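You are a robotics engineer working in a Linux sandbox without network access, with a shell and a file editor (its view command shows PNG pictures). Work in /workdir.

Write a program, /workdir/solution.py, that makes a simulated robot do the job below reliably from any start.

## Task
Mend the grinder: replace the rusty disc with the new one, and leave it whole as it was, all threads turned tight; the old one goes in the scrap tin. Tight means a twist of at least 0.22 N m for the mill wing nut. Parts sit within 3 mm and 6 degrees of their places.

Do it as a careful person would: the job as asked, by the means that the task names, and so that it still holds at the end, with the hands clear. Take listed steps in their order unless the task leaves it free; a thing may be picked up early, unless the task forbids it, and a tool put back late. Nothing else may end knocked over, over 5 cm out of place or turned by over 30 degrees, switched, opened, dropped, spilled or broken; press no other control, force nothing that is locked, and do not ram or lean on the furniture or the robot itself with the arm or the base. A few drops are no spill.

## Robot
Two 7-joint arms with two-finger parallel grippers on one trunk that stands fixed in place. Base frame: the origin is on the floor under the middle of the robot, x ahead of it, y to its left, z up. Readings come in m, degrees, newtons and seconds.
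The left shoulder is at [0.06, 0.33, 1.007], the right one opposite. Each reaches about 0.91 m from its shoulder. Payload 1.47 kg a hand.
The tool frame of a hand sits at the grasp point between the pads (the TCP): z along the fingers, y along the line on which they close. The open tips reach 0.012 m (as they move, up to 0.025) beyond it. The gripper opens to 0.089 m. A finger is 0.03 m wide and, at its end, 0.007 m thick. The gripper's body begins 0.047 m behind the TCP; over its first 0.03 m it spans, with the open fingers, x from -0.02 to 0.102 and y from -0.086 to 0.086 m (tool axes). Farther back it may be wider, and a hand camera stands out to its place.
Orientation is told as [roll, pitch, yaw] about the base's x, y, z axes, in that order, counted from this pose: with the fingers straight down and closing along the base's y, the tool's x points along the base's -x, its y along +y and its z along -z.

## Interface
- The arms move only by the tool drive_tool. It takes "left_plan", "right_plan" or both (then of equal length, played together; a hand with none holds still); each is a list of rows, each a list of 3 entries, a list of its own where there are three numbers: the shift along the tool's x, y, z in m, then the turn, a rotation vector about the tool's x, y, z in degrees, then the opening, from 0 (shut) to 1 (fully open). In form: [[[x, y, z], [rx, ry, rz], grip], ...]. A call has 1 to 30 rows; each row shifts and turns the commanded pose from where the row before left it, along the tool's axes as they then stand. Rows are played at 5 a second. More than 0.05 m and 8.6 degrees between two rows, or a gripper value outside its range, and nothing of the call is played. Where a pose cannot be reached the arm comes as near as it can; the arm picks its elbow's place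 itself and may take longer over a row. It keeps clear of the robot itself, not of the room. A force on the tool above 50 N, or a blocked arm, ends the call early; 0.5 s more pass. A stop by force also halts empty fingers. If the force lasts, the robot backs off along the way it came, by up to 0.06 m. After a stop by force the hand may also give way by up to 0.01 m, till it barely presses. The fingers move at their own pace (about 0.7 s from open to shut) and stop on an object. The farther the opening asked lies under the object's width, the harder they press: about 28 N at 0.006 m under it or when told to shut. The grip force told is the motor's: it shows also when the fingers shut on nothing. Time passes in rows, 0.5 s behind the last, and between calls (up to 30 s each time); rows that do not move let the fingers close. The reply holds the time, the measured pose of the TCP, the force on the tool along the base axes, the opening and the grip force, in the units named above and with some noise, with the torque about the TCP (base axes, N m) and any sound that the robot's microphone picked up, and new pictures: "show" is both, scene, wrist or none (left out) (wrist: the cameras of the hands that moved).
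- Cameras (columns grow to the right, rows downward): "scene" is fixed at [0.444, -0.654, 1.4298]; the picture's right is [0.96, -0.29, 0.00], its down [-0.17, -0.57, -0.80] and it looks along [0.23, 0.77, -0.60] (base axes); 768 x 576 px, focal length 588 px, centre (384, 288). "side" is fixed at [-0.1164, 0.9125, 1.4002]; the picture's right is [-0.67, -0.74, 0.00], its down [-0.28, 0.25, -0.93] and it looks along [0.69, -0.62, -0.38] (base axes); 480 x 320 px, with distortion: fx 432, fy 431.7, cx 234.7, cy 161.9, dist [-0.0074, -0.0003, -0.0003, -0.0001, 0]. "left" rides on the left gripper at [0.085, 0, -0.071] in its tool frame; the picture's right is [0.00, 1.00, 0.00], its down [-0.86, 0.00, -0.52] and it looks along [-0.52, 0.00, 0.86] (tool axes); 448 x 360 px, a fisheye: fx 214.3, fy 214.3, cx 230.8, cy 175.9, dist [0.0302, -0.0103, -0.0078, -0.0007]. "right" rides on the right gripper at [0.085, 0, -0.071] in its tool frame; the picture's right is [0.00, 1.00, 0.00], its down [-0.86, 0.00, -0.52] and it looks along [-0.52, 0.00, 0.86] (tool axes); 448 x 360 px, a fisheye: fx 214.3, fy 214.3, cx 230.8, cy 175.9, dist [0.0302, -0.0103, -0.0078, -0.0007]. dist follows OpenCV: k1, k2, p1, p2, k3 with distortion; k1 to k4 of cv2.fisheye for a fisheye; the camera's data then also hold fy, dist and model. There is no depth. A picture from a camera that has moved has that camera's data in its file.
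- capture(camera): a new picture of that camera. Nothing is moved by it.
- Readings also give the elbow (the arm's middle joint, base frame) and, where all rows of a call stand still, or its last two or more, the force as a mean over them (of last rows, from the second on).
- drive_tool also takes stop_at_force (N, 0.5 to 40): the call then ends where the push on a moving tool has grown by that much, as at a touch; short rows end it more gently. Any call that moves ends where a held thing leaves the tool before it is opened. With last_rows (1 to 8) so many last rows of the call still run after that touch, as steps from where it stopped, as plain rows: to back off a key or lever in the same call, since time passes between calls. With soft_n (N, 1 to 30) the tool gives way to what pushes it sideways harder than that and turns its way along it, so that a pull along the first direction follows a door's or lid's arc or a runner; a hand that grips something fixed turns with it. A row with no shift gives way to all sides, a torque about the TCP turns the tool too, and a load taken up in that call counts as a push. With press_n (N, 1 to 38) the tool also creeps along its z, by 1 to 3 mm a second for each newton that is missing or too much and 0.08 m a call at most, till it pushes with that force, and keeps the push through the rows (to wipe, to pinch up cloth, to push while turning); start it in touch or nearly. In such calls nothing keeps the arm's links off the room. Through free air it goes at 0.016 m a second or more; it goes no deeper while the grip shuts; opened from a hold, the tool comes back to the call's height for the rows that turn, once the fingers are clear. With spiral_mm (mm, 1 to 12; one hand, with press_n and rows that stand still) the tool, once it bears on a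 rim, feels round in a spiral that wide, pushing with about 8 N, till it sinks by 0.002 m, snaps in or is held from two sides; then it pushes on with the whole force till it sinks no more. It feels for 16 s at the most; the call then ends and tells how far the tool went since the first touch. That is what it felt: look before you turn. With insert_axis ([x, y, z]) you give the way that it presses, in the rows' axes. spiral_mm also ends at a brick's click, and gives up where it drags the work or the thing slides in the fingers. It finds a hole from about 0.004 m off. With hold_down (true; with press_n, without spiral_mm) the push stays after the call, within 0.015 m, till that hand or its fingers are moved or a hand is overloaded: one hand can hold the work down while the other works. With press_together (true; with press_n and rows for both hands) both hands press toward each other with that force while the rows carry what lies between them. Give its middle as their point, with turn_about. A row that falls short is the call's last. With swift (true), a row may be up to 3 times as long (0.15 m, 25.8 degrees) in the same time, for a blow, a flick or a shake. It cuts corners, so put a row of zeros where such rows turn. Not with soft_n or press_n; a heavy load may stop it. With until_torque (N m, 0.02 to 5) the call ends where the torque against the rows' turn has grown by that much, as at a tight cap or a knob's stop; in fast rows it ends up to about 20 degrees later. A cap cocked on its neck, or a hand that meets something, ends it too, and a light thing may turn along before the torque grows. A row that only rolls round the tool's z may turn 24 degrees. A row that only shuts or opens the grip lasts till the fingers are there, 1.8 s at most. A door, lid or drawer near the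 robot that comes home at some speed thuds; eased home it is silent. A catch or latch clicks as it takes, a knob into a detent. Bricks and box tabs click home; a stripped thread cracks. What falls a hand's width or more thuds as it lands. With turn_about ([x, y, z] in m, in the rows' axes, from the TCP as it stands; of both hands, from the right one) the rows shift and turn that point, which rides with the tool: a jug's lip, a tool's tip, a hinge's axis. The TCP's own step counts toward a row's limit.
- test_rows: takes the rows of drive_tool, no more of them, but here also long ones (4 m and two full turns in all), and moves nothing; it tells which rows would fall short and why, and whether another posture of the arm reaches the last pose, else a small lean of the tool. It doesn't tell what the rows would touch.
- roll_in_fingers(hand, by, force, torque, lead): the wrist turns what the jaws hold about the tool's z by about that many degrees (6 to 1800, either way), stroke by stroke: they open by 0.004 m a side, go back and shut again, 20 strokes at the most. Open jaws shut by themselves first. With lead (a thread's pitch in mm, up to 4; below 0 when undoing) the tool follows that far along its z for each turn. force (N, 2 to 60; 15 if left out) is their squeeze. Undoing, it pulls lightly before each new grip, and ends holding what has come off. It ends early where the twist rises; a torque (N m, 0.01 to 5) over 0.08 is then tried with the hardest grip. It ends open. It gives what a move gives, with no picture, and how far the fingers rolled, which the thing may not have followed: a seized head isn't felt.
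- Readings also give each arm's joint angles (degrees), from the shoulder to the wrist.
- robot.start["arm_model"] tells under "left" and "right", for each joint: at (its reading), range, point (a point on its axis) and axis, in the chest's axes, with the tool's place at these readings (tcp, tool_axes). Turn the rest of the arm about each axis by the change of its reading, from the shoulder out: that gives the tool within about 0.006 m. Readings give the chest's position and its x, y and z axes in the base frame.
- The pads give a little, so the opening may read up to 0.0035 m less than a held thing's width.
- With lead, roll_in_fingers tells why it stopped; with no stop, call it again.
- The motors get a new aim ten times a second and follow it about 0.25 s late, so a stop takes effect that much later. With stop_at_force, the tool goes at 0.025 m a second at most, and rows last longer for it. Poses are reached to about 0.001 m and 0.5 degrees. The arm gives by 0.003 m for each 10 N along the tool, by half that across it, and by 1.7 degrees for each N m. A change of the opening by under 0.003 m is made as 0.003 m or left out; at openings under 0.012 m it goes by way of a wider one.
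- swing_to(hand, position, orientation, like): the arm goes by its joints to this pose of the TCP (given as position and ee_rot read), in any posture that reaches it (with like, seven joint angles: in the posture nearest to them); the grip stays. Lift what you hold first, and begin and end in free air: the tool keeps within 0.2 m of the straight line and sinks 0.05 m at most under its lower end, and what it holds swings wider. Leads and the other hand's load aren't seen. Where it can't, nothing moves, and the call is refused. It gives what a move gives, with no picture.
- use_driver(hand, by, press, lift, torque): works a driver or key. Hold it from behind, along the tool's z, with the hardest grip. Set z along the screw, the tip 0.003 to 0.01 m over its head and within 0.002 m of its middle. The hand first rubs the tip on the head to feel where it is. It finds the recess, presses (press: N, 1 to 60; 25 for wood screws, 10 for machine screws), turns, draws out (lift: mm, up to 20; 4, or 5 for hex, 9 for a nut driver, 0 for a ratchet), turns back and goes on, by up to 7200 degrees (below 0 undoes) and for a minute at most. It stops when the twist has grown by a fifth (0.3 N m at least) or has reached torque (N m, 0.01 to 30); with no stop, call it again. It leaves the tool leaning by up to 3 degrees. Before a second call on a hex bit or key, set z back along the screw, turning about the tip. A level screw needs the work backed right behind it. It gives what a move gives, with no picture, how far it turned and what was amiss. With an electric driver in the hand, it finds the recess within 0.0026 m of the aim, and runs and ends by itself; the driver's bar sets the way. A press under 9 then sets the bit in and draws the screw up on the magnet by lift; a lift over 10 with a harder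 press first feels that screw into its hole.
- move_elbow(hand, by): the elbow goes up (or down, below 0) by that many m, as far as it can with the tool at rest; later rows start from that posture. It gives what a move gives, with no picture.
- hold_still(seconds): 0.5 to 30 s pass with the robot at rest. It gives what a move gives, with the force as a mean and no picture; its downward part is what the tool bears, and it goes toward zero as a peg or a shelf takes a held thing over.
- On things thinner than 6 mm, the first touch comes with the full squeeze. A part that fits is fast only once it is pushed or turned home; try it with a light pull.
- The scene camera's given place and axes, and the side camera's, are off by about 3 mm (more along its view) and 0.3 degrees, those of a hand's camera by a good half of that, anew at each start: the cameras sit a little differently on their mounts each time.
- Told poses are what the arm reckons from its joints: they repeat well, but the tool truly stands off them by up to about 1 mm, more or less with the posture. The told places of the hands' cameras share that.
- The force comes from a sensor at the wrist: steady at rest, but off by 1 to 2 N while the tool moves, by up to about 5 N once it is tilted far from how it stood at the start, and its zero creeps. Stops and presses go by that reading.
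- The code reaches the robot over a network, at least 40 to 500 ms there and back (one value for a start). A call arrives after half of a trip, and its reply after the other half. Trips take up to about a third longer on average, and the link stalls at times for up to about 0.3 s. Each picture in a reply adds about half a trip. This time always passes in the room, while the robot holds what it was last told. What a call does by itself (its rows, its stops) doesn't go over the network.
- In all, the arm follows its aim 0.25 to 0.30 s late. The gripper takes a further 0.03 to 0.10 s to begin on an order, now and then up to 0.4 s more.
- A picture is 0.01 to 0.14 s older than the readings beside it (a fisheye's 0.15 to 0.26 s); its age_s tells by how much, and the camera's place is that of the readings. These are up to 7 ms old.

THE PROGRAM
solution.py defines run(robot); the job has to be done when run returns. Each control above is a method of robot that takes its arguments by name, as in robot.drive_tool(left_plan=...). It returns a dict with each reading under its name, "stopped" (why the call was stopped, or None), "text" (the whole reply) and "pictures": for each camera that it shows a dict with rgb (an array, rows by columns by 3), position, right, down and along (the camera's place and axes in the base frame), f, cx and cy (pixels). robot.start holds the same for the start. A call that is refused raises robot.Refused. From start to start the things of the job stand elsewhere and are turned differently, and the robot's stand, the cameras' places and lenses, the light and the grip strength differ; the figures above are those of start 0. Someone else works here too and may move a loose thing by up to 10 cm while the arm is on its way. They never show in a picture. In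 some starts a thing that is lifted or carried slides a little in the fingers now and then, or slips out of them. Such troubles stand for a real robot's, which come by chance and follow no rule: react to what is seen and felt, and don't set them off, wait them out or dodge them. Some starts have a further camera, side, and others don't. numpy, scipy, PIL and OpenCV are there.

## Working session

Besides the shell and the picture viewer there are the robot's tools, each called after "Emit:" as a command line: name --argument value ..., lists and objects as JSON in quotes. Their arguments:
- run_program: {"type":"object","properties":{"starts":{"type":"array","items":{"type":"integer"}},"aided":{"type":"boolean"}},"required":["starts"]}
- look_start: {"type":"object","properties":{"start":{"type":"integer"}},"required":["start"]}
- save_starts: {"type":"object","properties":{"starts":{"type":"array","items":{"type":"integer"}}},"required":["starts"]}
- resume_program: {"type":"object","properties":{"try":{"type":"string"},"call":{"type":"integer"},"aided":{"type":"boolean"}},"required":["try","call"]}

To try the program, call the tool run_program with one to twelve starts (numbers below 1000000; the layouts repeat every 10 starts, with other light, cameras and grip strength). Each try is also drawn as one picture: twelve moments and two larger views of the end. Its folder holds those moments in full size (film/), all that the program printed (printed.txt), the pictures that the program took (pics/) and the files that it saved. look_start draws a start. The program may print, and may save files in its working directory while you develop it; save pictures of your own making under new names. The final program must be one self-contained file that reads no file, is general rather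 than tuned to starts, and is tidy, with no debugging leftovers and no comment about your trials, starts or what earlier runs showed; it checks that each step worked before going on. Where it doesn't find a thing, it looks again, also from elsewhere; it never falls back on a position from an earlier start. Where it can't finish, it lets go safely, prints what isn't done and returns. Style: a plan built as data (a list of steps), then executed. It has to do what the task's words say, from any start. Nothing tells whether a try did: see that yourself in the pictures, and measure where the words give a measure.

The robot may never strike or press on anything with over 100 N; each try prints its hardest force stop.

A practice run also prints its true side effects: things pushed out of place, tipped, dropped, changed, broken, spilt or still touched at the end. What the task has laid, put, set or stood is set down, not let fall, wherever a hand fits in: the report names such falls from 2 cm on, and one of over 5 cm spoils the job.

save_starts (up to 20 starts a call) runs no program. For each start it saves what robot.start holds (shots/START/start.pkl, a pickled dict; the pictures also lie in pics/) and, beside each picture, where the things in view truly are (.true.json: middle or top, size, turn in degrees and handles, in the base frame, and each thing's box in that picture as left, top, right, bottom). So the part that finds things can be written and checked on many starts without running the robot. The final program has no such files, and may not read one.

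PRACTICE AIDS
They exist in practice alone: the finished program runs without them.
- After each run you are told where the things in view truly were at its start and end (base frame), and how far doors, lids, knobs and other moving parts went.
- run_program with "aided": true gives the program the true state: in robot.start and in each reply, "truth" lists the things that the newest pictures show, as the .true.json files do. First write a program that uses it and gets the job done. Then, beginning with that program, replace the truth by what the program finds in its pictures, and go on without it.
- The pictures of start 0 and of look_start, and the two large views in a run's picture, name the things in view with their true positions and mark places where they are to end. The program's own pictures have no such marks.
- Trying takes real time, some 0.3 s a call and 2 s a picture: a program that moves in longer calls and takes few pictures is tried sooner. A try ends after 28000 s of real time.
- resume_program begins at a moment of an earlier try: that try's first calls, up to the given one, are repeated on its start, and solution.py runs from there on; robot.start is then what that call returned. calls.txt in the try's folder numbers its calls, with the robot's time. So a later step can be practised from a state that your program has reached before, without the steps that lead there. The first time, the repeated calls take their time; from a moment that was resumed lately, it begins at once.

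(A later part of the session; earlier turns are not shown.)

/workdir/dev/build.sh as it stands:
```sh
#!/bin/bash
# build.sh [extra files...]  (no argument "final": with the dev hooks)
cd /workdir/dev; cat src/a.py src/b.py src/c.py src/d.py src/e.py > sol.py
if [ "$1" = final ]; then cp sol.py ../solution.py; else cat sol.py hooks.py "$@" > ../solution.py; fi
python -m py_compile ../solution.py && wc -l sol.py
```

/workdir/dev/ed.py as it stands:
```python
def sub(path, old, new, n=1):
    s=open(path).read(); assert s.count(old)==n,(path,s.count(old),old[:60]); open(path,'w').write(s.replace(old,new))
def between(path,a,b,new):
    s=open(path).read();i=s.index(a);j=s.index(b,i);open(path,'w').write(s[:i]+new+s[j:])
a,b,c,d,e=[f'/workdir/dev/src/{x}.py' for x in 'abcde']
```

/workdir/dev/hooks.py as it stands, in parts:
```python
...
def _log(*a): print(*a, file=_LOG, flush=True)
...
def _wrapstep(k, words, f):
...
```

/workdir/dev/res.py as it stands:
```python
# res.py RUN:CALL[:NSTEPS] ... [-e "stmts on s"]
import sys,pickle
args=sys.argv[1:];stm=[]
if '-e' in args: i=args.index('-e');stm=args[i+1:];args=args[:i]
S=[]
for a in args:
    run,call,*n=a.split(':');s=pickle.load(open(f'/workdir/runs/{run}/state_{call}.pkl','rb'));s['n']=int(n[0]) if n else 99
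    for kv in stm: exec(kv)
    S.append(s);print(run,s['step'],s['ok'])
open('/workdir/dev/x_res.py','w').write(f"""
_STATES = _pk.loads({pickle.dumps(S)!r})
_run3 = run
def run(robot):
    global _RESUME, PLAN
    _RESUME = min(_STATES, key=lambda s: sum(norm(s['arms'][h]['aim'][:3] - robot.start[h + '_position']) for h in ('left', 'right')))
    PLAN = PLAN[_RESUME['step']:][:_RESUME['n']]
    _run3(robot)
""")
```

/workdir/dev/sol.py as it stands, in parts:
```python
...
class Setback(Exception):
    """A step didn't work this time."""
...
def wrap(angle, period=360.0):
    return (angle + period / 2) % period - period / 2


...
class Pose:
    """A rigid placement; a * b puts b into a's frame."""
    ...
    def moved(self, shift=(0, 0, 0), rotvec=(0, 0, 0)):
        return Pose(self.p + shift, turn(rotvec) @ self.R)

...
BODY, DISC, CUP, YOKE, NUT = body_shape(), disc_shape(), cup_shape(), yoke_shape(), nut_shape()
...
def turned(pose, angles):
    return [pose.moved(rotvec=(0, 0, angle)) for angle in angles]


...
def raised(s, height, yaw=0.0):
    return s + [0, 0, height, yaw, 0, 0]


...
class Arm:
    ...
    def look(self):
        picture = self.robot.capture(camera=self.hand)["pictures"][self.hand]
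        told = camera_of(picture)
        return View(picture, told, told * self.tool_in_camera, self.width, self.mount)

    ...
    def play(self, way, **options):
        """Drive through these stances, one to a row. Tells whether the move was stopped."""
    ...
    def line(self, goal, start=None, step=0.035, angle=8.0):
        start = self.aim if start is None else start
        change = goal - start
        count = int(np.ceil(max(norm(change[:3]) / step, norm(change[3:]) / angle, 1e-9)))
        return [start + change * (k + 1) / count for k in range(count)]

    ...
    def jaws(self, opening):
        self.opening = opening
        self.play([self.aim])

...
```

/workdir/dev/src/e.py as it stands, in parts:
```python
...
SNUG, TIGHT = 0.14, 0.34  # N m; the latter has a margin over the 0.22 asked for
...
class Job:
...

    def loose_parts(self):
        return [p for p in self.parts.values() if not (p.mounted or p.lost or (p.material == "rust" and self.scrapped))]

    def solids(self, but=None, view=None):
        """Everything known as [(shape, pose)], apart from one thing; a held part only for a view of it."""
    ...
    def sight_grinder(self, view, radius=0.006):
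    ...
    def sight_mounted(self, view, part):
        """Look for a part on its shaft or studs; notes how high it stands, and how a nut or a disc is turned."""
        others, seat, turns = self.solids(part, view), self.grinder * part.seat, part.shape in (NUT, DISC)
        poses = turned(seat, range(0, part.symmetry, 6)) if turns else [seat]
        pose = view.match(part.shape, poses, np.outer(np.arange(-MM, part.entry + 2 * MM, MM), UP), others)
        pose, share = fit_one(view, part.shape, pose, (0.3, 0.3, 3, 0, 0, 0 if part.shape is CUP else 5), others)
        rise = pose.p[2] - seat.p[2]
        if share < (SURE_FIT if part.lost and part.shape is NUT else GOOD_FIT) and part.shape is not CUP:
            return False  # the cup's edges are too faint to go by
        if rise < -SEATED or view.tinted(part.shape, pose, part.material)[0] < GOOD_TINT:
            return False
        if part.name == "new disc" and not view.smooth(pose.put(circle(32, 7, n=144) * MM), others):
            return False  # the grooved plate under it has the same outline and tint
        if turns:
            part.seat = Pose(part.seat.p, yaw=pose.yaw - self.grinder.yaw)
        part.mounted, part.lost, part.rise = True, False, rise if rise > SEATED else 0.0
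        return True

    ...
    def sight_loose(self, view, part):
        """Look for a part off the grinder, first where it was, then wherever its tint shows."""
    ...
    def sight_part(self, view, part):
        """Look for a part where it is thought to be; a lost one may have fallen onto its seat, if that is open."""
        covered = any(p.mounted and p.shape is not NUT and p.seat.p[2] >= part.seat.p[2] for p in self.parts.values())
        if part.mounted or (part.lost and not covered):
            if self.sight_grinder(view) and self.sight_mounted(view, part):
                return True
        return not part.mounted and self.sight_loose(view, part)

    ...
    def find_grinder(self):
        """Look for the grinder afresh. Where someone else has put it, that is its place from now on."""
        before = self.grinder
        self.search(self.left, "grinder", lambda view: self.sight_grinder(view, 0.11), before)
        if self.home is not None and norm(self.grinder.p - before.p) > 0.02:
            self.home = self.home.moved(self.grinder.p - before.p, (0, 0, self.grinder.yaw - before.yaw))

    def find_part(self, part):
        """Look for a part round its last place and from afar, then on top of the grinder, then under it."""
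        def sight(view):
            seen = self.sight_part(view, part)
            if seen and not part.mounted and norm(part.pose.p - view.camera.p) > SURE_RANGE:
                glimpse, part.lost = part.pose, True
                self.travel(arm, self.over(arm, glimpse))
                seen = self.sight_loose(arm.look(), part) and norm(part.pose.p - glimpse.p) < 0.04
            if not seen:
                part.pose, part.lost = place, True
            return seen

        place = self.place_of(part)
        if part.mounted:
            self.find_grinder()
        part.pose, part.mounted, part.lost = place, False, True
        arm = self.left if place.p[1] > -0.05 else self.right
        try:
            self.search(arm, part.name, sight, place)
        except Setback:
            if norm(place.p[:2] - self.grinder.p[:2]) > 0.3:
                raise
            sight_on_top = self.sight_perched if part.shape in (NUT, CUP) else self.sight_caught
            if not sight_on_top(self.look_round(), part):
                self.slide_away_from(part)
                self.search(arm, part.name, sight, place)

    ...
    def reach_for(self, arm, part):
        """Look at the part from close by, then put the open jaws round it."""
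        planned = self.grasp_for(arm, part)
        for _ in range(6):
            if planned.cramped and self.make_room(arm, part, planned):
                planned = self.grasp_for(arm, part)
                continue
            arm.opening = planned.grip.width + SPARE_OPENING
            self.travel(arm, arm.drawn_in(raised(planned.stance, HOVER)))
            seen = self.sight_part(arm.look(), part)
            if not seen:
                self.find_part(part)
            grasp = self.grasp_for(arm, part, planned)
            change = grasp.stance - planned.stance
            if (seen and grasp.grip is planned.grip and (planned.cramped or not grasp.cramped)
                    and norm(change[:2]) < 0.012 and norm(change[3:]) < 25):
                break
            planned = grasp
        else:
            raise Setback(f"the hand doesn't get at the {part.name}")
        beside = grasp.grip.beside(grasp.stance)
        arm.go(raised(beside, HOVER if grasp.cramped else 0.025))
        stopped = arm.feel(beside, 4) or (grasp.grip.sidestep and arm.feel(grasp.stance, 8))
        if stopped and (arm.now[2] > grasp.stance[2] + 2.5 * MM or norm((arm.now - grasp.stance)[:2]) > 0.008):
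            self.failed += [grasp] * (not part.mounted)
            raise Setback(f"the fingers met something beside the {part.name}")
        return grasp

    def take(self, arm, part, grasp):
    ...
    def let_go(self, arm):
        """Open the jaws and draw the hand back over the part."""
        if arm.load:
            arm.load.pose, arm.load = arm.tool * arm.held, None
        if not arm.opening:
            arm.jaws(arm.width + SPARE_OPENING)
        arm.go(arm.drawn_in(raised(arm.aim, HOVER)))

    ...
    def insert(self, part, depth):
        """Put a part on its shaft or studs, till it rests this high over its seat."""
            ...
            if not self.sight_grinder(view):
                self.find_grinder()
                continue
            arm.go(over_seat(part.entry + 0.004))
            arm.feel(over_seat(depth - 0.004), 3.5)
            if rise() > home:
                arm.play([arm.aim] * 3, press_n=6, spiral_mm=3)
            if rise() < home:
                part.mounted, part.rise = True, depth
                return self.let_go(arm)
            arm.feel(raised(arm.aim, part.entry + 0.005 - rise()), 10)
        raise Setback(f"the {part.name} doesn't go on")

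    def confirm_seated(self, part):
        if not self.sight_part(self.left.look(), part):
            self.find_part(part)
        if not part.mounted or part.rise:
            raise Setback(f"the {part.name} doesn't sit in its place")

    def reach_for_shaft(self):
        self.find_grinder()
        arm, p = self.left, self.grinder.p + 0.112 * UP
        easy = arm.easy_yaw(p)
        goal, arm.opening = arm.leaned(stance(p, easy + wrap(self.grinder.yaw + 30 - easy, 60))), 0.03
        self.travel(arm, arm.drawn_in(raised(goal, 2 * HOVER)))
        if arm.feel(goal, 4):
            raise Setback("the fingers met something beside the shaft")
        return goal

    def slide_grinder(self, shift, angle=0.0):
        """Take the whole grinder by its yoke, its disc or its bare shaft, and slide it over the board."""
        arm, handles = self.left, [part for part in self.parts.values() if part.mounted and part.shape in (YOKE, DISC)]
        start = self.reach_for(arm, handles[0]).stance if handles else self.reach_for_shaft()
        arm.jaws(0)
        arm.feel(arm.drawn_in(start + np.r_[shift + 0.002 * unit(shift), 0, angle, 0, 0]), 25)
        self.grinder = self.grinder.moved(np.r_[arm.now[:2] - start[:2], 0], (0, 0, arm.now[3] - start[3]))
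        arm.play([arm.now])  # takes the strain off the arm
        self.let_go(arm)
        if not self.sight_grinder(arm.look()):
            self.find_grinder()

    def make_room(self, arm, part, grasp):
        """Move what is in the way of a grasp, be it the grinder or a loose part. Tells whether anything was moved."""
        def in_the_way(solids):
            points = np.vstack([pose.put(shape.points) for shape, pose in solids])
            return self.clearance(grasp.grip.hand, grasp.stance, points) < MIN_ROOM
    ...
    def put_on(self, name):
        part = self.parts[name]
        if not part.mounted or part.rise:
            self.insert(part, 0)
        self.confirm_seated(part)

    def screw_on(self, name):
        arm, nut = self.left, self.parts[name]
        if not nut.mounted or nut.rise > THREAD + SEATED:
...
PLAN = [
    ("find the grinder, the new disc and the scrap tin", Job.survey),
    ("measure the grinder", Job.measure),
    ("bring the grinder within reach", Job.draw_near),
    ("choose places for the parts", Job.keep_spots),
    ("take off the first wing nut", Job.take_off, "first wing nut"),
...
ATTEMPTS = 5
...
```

```bash
cd /workdir/dev; cat > p19.py <<'EOF'
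from ed import *
sub(e, '''        """Look for a part on its shaft or studs; notes how high it stands, and how a nut or a disc is turned."""
        others, seat, turns = self.solids(part, view), self.grinder * part.seat, part.shape in (NUT, DISC)
''', '''        """Look for a part on its shaft or studs; notes how high it stands, and how a nut or a lost disc is turned."""
        others, seat = self.solids(part, view), self.grinder * part.seat
        turns = part.shape is NUT or (part.shape is DISC and part.lost)
''')
sub(e, '''    def loose_parts(self):
''', '''    def covered(self, part):
        """Whether another part sits in this one's seat, or over it."""
        return any(p.mounted and p is not part and p.shape is not NUT and p.seat.p[2] >= part.seat.p[2]
                   for p in self.parts.values())

    def loose_parts(self):
''')
between(e, "        covered = any(p.mounted and p.shape", "            if self.sight_grinder(view) and self.sight_mounted",
'''        if self.covered(part):
            return self.sight_grinder(view) if part.mounted else self.sight_loose(view, part)
        if part.mounted or part.lost:
''')
sub(e, '''        if part.mounted:
            self.find_grinder()
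        part.pose, part.mounted''', '''        if part.mounted:
            self.find_grinder()
            if self.covered(part):
                return
        part.pose, part.mounted''')
sub(e, '''            self.failed += [grasp] * (not part.mounted)
            raise Setback(f"the fingers missed the {part.name}")
''', '''            self.failed += [grasp] * (not part.mounted)
            part.lost = part.mounted and part.shape is DISC  # it may stand turned on its shaft
            raise Setback(f"the fingers missed the {part.name}")
''')
sub(e, '''                part.mounted, part.rise = True, depth
                return self.let_go(arm)
''', '''                part.mounted, part.rise, part.seat = True, depth, Pose(part.seat.p)
                return self.let_go(arm)
''')
sub(e, '''    def reach_for_shaft(self):
''', '''    def line_up(self, disc):
        """A disc has play on its shaft. If it stands turned, turn it back till their flats lie side by side."""
        arm, angle = self.left, wrap(disc.seat.yaw, disc.symmetry)
        if abs(angle) > 2:
            self.reach_for(arm, disc)
            arm.jaws(0)
            if arm.play(arm.line(raised(arm.aim, 0, -angle), angle=2), until_torque=TIGHT):
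                raise Setback(f"the {disc.name} doesn't turn on its shaft")
            disc.seat = Pose(disc.seat.p)
            self.let_go(arm)

    def reach_for_shaft(self):
''')
sub(e, '''        self.grinder = self.grinder.moved(np.r_[arm.now[:2] - start[:2], 0], (0, 0, arm.now[3] - start[3]))
''', '''        led = self.grinder = self.grinder.moved(np.r_[arm.now[:2] - start[:2], 0], (0, 0, arm.now[3] - start[3]))
''')
sub(e, '''        if not self.sight_grinder(arm.look()):
            self.find_grinder()

    def make_room''', '''        if not self.sight_grinder(arm.look()):
            self.find_grinder()
        if handles and handles[0].shape is DISC:  # the grinder may have swung round under it
            handles[0].seat = handles[0].seat.moved(rotvec=(0, 0, led.yaw - self.grinder.yaw))
            self.line_up(handles[0])

    def make_room''')
sub(e, '''            self.insert(part, 0)
        self.confirm_seated(part)
''', '''            self.insert(part, 0)
        self.confirm_seated(part)
        if part.shape is DISC:
            self.line_up(part)
''')
EOF
python p19.py; cat > x_shaft.py <<'EOF'

def _tr(job, tag):
    job.left.robot.capture(camera='scene')
    _log(tag, [(t['name'][:10], t.get('yaw')) for t in _S['truth'] if any(w in t['name'] for w in ('corn gr', 'ring', 'disc'))], 'model', round(job.grinder.yaw, 1))
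_lu = Job.line_up
def _lu2(s, d):
    _tr(s, f'LINE {d.seat.yaw:.1f}'); _lu(s, d); _tr(s, 'LINED')
Job.line_up = _lu2
def _a(job):
    job.put_on('new disc'); job.slide_grinder(np.array([0.03, -0.06]))
def _b(job):
    job.put_on('thrust cup'); job.slide_grinder(np.array([-0.04, 0.0])); job.slide_grinder(np.array([0.05, 0.03]))
PLAN[9] = ('a', _wrapstep(9, 'a', _a)); PLAN[10] = ('b', _wrapstep(10, 'b', _b)); ATTEMPTS = 3
EOF
ls ../runs/048_start130/state*; grep -n "===" ../runs/048_start130/log.txt; python res.py 048_start130:24:4 && ./build.sh x_shaft.py x_res.py
```

```text
../runs/048_start130/state_24.pkl
../runs/048_start130/state_29.pkl
../runs/048_start130/state_36.pkl
../runs/048_start130/state_7.pkl
1:=== take off the thrust cup (t=0, call 0)
22:=== take off the thrust cup (t=663, call 11)
43:=== take off the rusty disc (t=680, call 24)
55:=== take off the rusty disc (t=690, call 31)
048_start130 8 True
1750 sol.py
```

Emit:
resume_program --try "048_start130" --call 346 --aided true

```text
start 130: the program ran to its end; ended at 713 s after 23 calls; force stops 1, the hardest at 58 N; side effects: none; picture: runs/049_start130/film.png
truly, at the start (base frame, m): spare corn grinder middle [0.694, 0.257, 0.801], turned -51.0 degrees; fixed grinding ring middle [0.708, 0.268, 0.804], turned -51.0 degrees; new disc middle [0.628, 0.059, 0.74], turned 76.0 degrees; brass thrust cup middle [0.708, 0.268, 0.838], turned -51.0 degrees; red mill yoke middle [0.708, 0.268, 0.865], turned -51.0 degrees; mill wing nut middle [0.667, 0.319, 0.867], turned -51.0 degrees; mill wing nut middle [0.749, 0.216, 0.867], turned -51.0 degrees; rusty disc middle [0.708, 0.268, 0.819], turned -51.0 degrees; scrap tin top [0.72, -0.203, 0.734], turned -92.0 degrees
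truly, at the end (base frame, m): spare corn grinder middle [0.631, 0.3, 0.801], turned -34.0 degrees; fixed grinding ring middle [0.641, 0.315, 0.804], turned -35.0 degrees; new disc middle [0.628, 0.059, 0.74], turned 76.0 degrees; brass thrust cup middle [0.7, 0.564, 0.738], turned -32.0 degrees; red mill yoke middle [0.623, 0.506, 0.747], turned 77.0 degrees; mill wing nut middle [0.708, 0.438, 0.741], turned 10.0 degrees; mill wing nut middle [0.729, 0.499, 0.741], turned 44.0 degrees; rusty disc middle [0.641, 0.315, 0.819], turned -50.0 degrees; scrap tin top [0.72, -0.203, 0.734], turned -92.0 degrees
take off the rusty disc: the left arm fell short of its aim
take off the rusty disc: the fingers missed the rusty disc
take off the rusty disc: the rusty disc doesn't come free
Not done: take off the rusty disc; a; b; put on the yoke
```

```bash
cd /workdir/dev; grep -v "^    fit" ../runs/049_start130/log.txt | sed 's/play<//; s/ e\[[^]]*\]\[[^]]*\]//' | grep "===\|!!!\|^LINE\|feel<insert\|take n\|line_up n\|feel<slide" | grep -v LOOK | cut -c1-150 | head -70
```

```text
=== take off the rusty disc (t=0, call 0)
!!! Setback the left arm fell short of its aim
=== take off the rusty disc (t=684, call 2)
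7 691s l jaws<take n1 [641.1 313.6 846.7] y175 F[0.5 2.6 0.8] T0.13 w31.2 j25 
!!! Setback the fingers missed the rusty disc
=== take off the rusty disc (t=699, call 13)
18 706s l jaws<take n1 [640.1 313.7 846.4] y159 F[1.2 2.6 1.0] T0.08 w28.0 j23 
19 707s l feel<take n9 [640.0 313.7 846.4] y159 F[0.8 1.5 0.5] T0.10 w28.0 j23 stopped in row 3 (left hand): the force on the tool changed by as much 
!!! Setback the rusty disc doesn't come free
```

```bash
cd /workdir/dev; sed 's/play<//' ../runs/049_start130/log.txt | cut -c1-330 | head -50; sed -n 36,50p ../runs/048_start130/log.txt | cut -c1-200
```

```text
=== take off the rusty disc (t=0, call 0)
1 683s l go<travel n16 [644.6 320.0 879.8] y175 e[5.3 9.1 0.9][-0.5 -0.4 -1.1] F[0.0 0.0 0.4] T0.00 w46.8 j23 
!!! Setback the left arm fell short of its aim
--- recover
2 684s l go<let_go n2 [645.3 320.0 912.1] y175 e[0.7 0.0 0.3][-0.0 0.1 -0.0] F[0.1 0.3 0.1] T0.00 w46.8 j23 
=== take off the rusty disc (t=684, call 2)
3 686s l go<travel n6 [638.8 310.8 878.2] y176 e[-0.5 -0.1 -0.7][-0.0 -0.3 0.0] F[-0.1 0.3 0.2] T0.00 w46.8 j26 
4 LOOK 0 reach_for<pick<take_off_old_disc
    fit fit_one<sight_grinder<sight_part B [640.7 313.0 730.9] y-34.7 t0.0 share 0.90 moved [-0.1 0.5 0.0] ERR [-1.3 -2.0 1.4] y0.3 t0
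    fit fit_one<sight_mounted<sight_part D [640.7 313.0 809.9] y-35.0 t0.0 share 0.63 moved [-0.0 0.1 -0.0] ERR [-0.3 -2.0 1.4] y16.0 t0
5 688s l go<reach_for n2 [640.9 312.2 872.0] y175 e[0.2 -0.8 0.1][-0.1 -0.1 0.5] F[-0.1 0.1 0.4] T0.00 w46.8 j26 
6 690s l feel<reach_for n7 [640.9 312.6 846.4] y175 e[0.2 -0.4 -0.5][-0.1 0.0 0.2] F[-0.1 0.2 0.6] T0.00 w46.8 j25 
7 691s l jaws<take n1 [641.1 313.6 846.7] y175 e[0.4 0.6 -0.2][0.1 0.0 0.2] F[0.5 2.6 0.8] T0.13 w31.2 j25 
!!! Setback the fingers missed the rusty disc
--- recover
8 692s l jaws<let_go n1 [640.6 312.7 846.6] y175 e[-0.1 -0.3 -0.3][0.1 0.0 0.2] F[0.0 0.0 0.3] T-0.01 w48.8 j25 
9 693s l go<let_go n2 [640.9 312.7 878.4] y175 e[0.2 -0.3 -0.5][0.1 0.1 0.2] F[0.1 0.1 0.4] T0.00 w48.8 j26 
10 694s l go<travel n3 [641.1 313.1 926.9] y178 e[0.4 0.1 1.0][-0.1 0.1 -0.0] F[-0.1 0.2 0.2] T-0.01 w48.8 j26 
11 LOOK 1 search<find_grinder<find_part
    fit fit_one<sight_grinder<search B [640.4 313.4 730.9] y-34.7 t0.0 share 0.89 moved [-0.3 0.5 0.0] ERR [-1.6 -1.6 1.4] y0.3 t0
12 699s l go<travel n2 [641.0 313.0 925.1] y178 e[0.3 0.0 -0.8][-0.1 0.0 0.0] F[-0.3 0.1 0.3] T-0.01 w48.8 j26 
13 LOOK 2 search<find_part<recover
    fit fit_one<sight_grinder<sight_part B [640.5 313.3 730.9] y-34.8 t0.0 share 0.78 moved [0.1 -0.2 0.0] ERR [-1.5 -1.7 1.4] y0.2 t0
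    fit fit_one<sight_mounted<sight_part D [640.5 313.3 809.6] y8.9 t0.0 share 0.79 moved [-0.1 0.0 -0.3] ERR [-0.5 -1.7 1.1] y-1.1 t0
=== take off the rusty disc (t=699, call 13)
14 701s l go<travel n8 [640.5 313.6 878.6] y159 e[-0.0 0.3 -0.3][0.1 0.0 0.0] F[0.0 0.2 0.3] T-0.01 w46.0 j22 
15 LOOK 3 reach_for<pick<take_off_old_disc
    fit fit_one<sight_grinder<sight_part B [640.4 313.5 730.9] y-34.8 t0.0 share 0.91 moved [-0.1 0.2 0.0] ERR [-1.6 -1.5 1.4] y0.2 t0
    fit fit_one<sight_mounted<sight_part D [640.5 313.5 809.7] y9.6 t0.0 share 0.73 moved [0.0 0.0 -0.2] ERR [-0.5 -1.5 1.2] y-0.4 t0
16 702s l go<reach_for n2 [640.4 313.5 871.7] y159 e[-0.0 0.0 -0.2][0.1 0.0 0.0] F[-0.2 0.4 0.1] T-0.01 w46.0 j22 
17 704s l feel<reach_for n7 [639.8 313.0 846.3] y159 e[-0.6 -0.5 -0.6][0.1 0.0 0.0] F[-0.1 0.3 0.6] T0.00 w46.0 j23 
18 706s l jaws<take n1 [640.1 313.7 846.4] y159 e[-0.3 0.2 -0.5][0.3 0.0 0.1] F[1.2 2.6 1.0] T0.08 w28.0 j23 
19 707s l feel<take n9 [640.0 313.7 846.4] y159 e[-0.4 0.2 -32.5][0.4 0.0 0.1] F[0.8 1.5 0.5] T0.10 w28.0 j23 stopped in row 3 (left hand): the force on the tool changed by as much as was asked; the commanded pose now lies on the row's line, as far along as th
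20 708s l jaws<let_go n1 [640.0 312.8 846.2] y159 e[0.0 -0.9 -0.2][-0.5 0.0 -0.0] F[-0.2 0.0 0.5] T0.00 w45.6 j23 
21 709s l go<let_go n2 [640.0 313.3 879.1] y159 e[0.0 -0.4 0.7][-0.5 0.0 -0.0] F[-0.5 0.1 0.1] T-0.01 w45.6 j23 
!!! Setback the rusty disc doesn't come free
22 710s l go<let_go n2 [639.9 313.2 911.3] y159 e[-0.1 -0.3 0.6][-0.3 0.0 0.1] F[0.0 0.3 0.1] T0.00 w45.6 j24 
23 713s l go<travel n12 [380.4 380.7 1059.5] y159 e[0.4 0.7 -0.5][-0.2 -0.1 -0.1] F[-0.2 0.4 0.4] T-0.01 w45.6 j24 
mount [ 0.06  2.49  0.45 -0.03 -0.09 -0.04] real 50 sim 712.7
21 678s l play<feel<set_down n8 [699.3 551.0 758.2] y139 e[-0.0 0.4 7.5][-0.1 0.2 0.1] F[-0.3 0.3 0.6] T-0.01 w25.6 j-5 stopped in row 8 (left hand): the force on the tool changed by as much as was as
22 678s l play<jaws<let_go n1 [699.3 551.0 758.2] y139 e[0.0 0.0 0.0][0.0 0.0 0.0] F[-0.1 0.2 0.4] T-0.01 w43.6 j-5 
23 680s l play<go<let_go n2 [699.7 550.5 790.4] y139 e[0.4 -0.5 0.2][-0.1 0.1 0.1] F[0.1 0.4 0.4] T-0.01 w43.6 j-5 
24 LOOK 4 set_down<take_off<run
    fit fit_one<fit_loose<sight_loose C [699.1 551.2 730.9] y-1.0 t0.0 share 0.98 moved [-0.2 -0.1 0.0] ERR [0.1 -0.8 0.9] y0.0 t0
    fit fit_one<fit_loose<sight_loose C [698.0 553.1 743.8] y34.3 t90.0 share 0.63 moved [-0.5 -0.8 0.0] ERR [3.5 -5.5 5.8] y-0.0 t0
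    fit fit_one<fit_loose<sight_loose C [700.1 549.9 746.9] y-9.8 t180.0 share 0.56 moved [-0.8 0.1 0.0] ERR [1.1 -2.1 0.9] y0.0 t0
=== take off the rusty disc (t=680, call 24)
25 684s l play<go<travel n16 [640.0 311.2 879.4] y176 e[0.7 0.3 0.5][-0.0 -0.2 -0.1] F[0.1 0.2 0.4] T0.00 w46.8 j28 
26 LOOK 5 reach_for<pick<take_off_old_disc
    fit fit_one<sight_grinder<sight_part B [640.4 313.1 730.9] y-34.7 t0.0 share 0.92 moved [-0.4 0.7 0.0] ERR [-1.6 -1.9 1.4] y0.3 t0
    fit fit_one<sight_mounted<sight_part D [640.4 313.2 809.7] y-35.0 t0.0 share 0.66 moved [-0.0 0.0 -0.2] ERR [-0.6 -1.8 1.2] y16.0 t0
27 685s l play<go<reach_for n2 [640.6 313.0 871.6] y176 e[0.2 -0.1 -0.3][0.4 -0.2 -0.1] F[0.1 0.3 0.3] T0.00 w46.8 j28 
28 687s l play<feel<reach_for n7 [641.1 313.2 846.7] y175 e[0.7 0.1 -0.2][-0.1 -0.2 -0.1] F[0.1 0.3 0.3] T0.00 w46.8 j27 
29 688s l play<jaws<take n1 [640.9 313.7 846.4] y175 e[0.5 0.6 -0.5][0.1 -0.2 -0.1] F[-0.1 1.1 0.8] T0.11 w31.2 j27 
```

```bash
cd /workdir/dev; cat > p20.py <<'EOF'
from ed import *
sub(e, '''        for _ in range(6):
            if arm.load is not part:
                grasp = self.reach_for(arm, part)
''', '''        for _ in range(6):
            if arm.load is not part:
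                self.line_up(part)
                grasp = self.reach_for(arm, part)
''')
sub(e, '''        if part.shape is DISC:
            self.line_up(part)
''', '''        self.line_up(part)
''')
between(e, "    def line_up(self, disc):", "    def reach_for_shaft", '''    def line_up(self, part):
        """A disc has play on its shaft. If it stands turned, turn it back till their flats lie side by side."""
        arm, angle = self.left, wrap(part.seat.yaw, part.symmetry)
        if part.shape is DISC and part.mounted and abs(angle) > 2:
            self.reach_for(arm, part)
            arm.jaws(0)
            if arm.play(arm.line(raised(arm.aim, 0, -angle), angle=2), until_torque=TIGHT):
                raise Setback(f"the {part.name} doesn't turn on its shaft")
            part.seat = Pose(part.seat.p)
            self.let_go(arm)

''')
EOF
python p20.py; sed -i 's/^def _lu2(s, d):/def _lu2(s, d):\n    if d.shape is not DISC or not d.mounted: return/' x_shaft.py; ls ../runs/049_start130/state*; python res.py 049_start130:21:4 && ./build.sh x_shaft.py x_res.py
```

```text
../runs/049_start130/state_1.pkl
../runs/049_start130/state_21.pkl
../runs/049_start130/state_7.pkl
049_start130 8 False
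1750 sol.py
```

Emit:
resume_program --try "049_start130" --call 367 --aided true

```text
start 130: the program ran to its end; ended at 866 s after 106 calls; force stops 0; side effects: none; picture: runs/050_start130/film.png
truly, at the start (base frame, m): spare corn grinder middle [0.694, 0.257, 0.801], turned -51.0 degrees; fixed grinding ring middle [0.708, 0.268, 0.804], turned -51.0 degrees; new disc middle [0.628, 0.059, 0.74], turned 76.0 degrees; brass thrust cup middle [0.708, 0.268, 0.838], turned -51.0 degrees; red mill yoke middle [0.708, 0.268, 0.865], turned -51.0 degrees; mill wing nut middle [0.667, 0.319, 0.867], turned -51.0 degrees; mill wing nut middle [0.749, 0.216, 0.867], turned -51.0 degrees; rusty disc middle [0.708, 0.268, 0.819], turned -51.0 degrees; scrap tin top [0.72, -0.203, 0.734], turned -92.0 degrees
truly, at the end (base frame, m): spare corn grinder middle [0.669, 0.267, 0.801], turned -35.0 degrees; fixed grinding ring middle [0.68, 0.282, 0.804], turned -35.0 degrees; new disc middle [0.68, 0.282, 0.819], turned 145.0 degrees; brass thrust cup middle [0.68, 0.282, 0.838], turned 46.0 degrees; red mill yoke middle [0.68, 0.281, 0.865], turned -35.0 degrees; mill wing nut middle [0.708, 0.438, 0.741], turned 10.0 degrees; mill wing nut middle [0.729, 0.499, 0.741], turned 46.0 degrees; rusty disc middle [0.611, -0.086, 0.74], turned -67.0 degrees; scrap tin top [0.72, -0.203, 0.734], turned -92.0 degrees; mill board middle [0.712, 0.143, 0.725], turned -92.0 degrees; corn mill leaflet middle [1.068, 0.173, 0.853], turned -89.0 degrees
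The grinder is mended and the rusty disc lies in the scrap tin.
```

```bash
cd /workdir/dev; grep -v "^    fit" ../runs/050_start130/log.txt | sed 's/play<//; s/ e\[[^]]*\]\[[^]]*\]//' | grep "===\|!!!\|^LINE\|feel<insert\|take n\|line_up<\|feel<slide" | grep -v "LOOK\|let_go\|reach_for" | cut -c1-150 | head -70
```

```text
=== take off the rusty disc (t=710, call 1)
LINE 43.7 [('spare corn', -34.0), ('fixed grin', -35.0), ('new disc', 76.0), ('rusty disc', -50.0)] model -34.8
8 719s l line_up<pick n9 [640.7 313.6 846.3] y175 F[-0.4 0.2 0.0] T-0.01 w28.0 j24 
LINED [('spare corn', -34.0), ('fixed grin', -35.0), ('new disc', 76.0), ('rusty disc', -34.0)] model -34.8
16 727s l jaws<take n1 [640.0 313.2 846.5] y175 F[0.2 0.7 0.2] T0.01 w28.0 j25 
17 730s l feel<take n9 [640.3 313.4 878.5] y175 F[-0.1 0.1 -2.5] T-0.01 w28.0 j26 
=== a (t=740, call 24)
29 747s l jaws<take n1 [626.8 57.4 768.0] y166 F[0.0 0.2 0.3] T0.00 w28.0 j40 
30 748s l feel<take n2 [626.5 57.7 772.5] y166 F[-0.2 0.2 -2.6] T-0.01 w28.0 j40 
34 756s l feel<insert n9 [639.8 312.2 855.6] y235 F[1.2 0.7 -2.8] T0.00 w28.0 j34 stopped in row 7 (left hand): the force on the tool changed by as mu
LINE 0.0 [('spare corn', -34.0), ('fixed grin', -35.0), ('new disc', 145.0), ('rusty disc', -67.0)] model -34.7
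LINED [('spare corn', -34.0), ('fixed grin', -35.0), ('new disc', 145.0), ('rusty disc', -67.0)] model -34.7
46 784s l feel<slide_grinder n18 [669.3 255.7 846.6] y175 F[-0.9 6.4 0.8] T-0.05 w28.0 j27 
LINE 0.4 [('spare corn', -35.0), ('fixed grin', -35.0), ('new disc', 145.0), ('rusty disc', -67.0)] model -34.9
LINED [('spare corn', -35.0), ('fixed grin', -35.0), ('new disc', 145.0), ('rusty disc', -67.0)] model -34.9
=== b (t=787, call 52)
57 797s l jaws<take n1 [700.6 562.3 757.3] y153 F[-0.4 0.3 0.2] T-0.01 w26.0 j-7 
58 798s l feel<take n2 [700.5 562.1 762.6] y153 F[-0.1 0.0 -0.2] T-0.01 w26.0 j-7 
62 806s l feel<insert n4 [669.4 256.1 857.2] y235 F[-0.1 0.4 0.3] T-0.01 w25.6 j35 stopped in row 4 (left hand): the force on the tool changed by as m
71 819s l feel<slide_grinder n11 [629.8 255.0 847.2] y176 F[8.5 0.6 -0.1] T0.02 w28.0 j31 
LINE -1.4 [('spare corn', -33.0), ('fixed grin', -33.0), ('new disc', 145.0), ('rusty disc', -67.0)] model -33.1
LINED [('spare corn', -33.0), ('fixed grin', -33.0), ('new disc', 145.0), ('rusty disc', -67.0)] model -33.1
83 832s l feel<slide_grinder n16 [680.9 281.1 846.7] y175 F[-7.5 -3.4 3.5] T0.02 w28.0 j24 
LINE 0.2 [('spare corn', -35.0), ('fixed grin', -35.0), ('new disc', 145.0), ('rusty disc', -67.0)] model -35.0
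LINED [('spare corn', -35.0), ('fixed grin', -35.0), ('new disc', 145.0), ('rusty disc', -67.0)] model -35.0
=== put on the yoke (t=835, call 89)
98 855s l jaws<take n1 [682.0 494.2 765.6] y250 F[-0.2 0.1 0.3] T0.01 w21.2 j10 
99 856s l feel<take n2 [681.5 494.0 770.1] y250 F[-0.1 0.0 -1.7] T-0.01 w21.2 j10 
103 864s l feel<insert n9 [679.5 281.0 884.3] y145 F[-0.8 0.0 0.1] T0.00 w21.2 j20 stopped in row 9 (left hand): the force on the tool changed by as m
```

```bash
cd /workdir/dev; diff -u src_v8/e.py src/e.py | grep "^[+-]" ; rm -rf src_v9; cp -r src src_v9; ./build.sh final; awk 'length>120' ../solution.py | wc -l; grep -c "_log\|truth\|pickle" ../solution.py
```

```text
--- src_v8/e.py	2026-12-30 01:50:16.992523672 +0000
+++ src/e.py	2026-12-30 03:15:44.631191962 +0000
+    def covered(self, part):
+        """Whether another part sits in this one's seat, or over it."""
+        return any(p.mounted and p is not part and p.shape is not NUT and p.seat.p[2] >= part.seat.p[2]
+                   for p in self.parts.values())
+
-        """Look for a part on its shaft or studs; notes how high it stands, and how a nut's wings are turned."""
+        """Look for a part on its shaft or studs; notes how high it stands, and how a nut or a lost disc is turned."""
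-        poses = turned(seat, range(0, 180, 6)) if part.shape is NUT else [seat]
+        turns = part.shape is NUT or (part.shape is DISC and part.lost)
+        poses = turned(seat, range(0, part.symmetry, 6)) if turns else [seat]
-        if part.shape is NUT:
+        if turns:
-        covered = any(p.mounted and p.shape is not NUT and p.seat.p[2] >= part.seat.p[2] for p in self.parts.values())
-        if part.mounted or (part.lost and not covered):
+        if self.covered(part):
+            return self.sight_grinder(view) if part.mounted else self.sight_loose(view, part)
+        if part.mounted or part.lost:
+            if self.covered(part):
+                return
+            part.lost = part.mounted and part.shape is DISC  # it may stand turned on its shaft
+                self.line_up(part)
-            near_yaw = 180 if part.symmetry == 180 else self.grinder.yaw % 360 - 90
+            near_yaw = 180 if part.shape is NUT else self.grinder.yaw % 360 - 90
+            if part.shape is YOKE:  # the same way round as it was, if the wrist turns so far
+                near_yaw = np.clip(stance_of(self.grinder * arm.held.inverse(), 180)[3], 130, 230)
-                part.mounted, part.rise = True, depth
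+                part.mounted, part.rise, part.seat = True, depth, Pose(part.seat.p)
+    def line_up(self, part):
+        """A disc has play on its shaft. If it stands turned, turn it back till their flats lie side by side."""
+        arm, angle = self.left, wrap(part.seat.yaw, part.symmetry)
+        if part.shape is DISC and part.mounted and abs(angle) > 2:
+            self.reach_for(arm, part)
+            arm.jaws(0)
+            if arm.play(arm.line(raised(arm.aim, 0, -angle), angle=2), until_torque=TIGHT):
+                raise Setback(f"the {part.name} doesn't turn on its shaft")
+            part.seat = Pose(part.seat.p)
+            self.let_go(arm)
+
-        self.grinder = self.grinder.moved(np.r_[arm.now[:2] - start[:2], 0], (0, 0, arm.now[3] - start[3]))
+        led = self.grinder = self.grinder.moved(np.r_[arm.now[:2] - start[:2], 0], (0, 0, arm.now[3] - start[3]))
+        if handles and handles[0].shape is DISC:  # the grinder may have swung round under it
+            handles[0].seat = handles[0].seat.moved(rotvec=(0, 0, led.yaw - self.grinder.yaw))
+            self.line_up(handles[0])
+        self.line_up(part)
1750 sol.py
0
0
```

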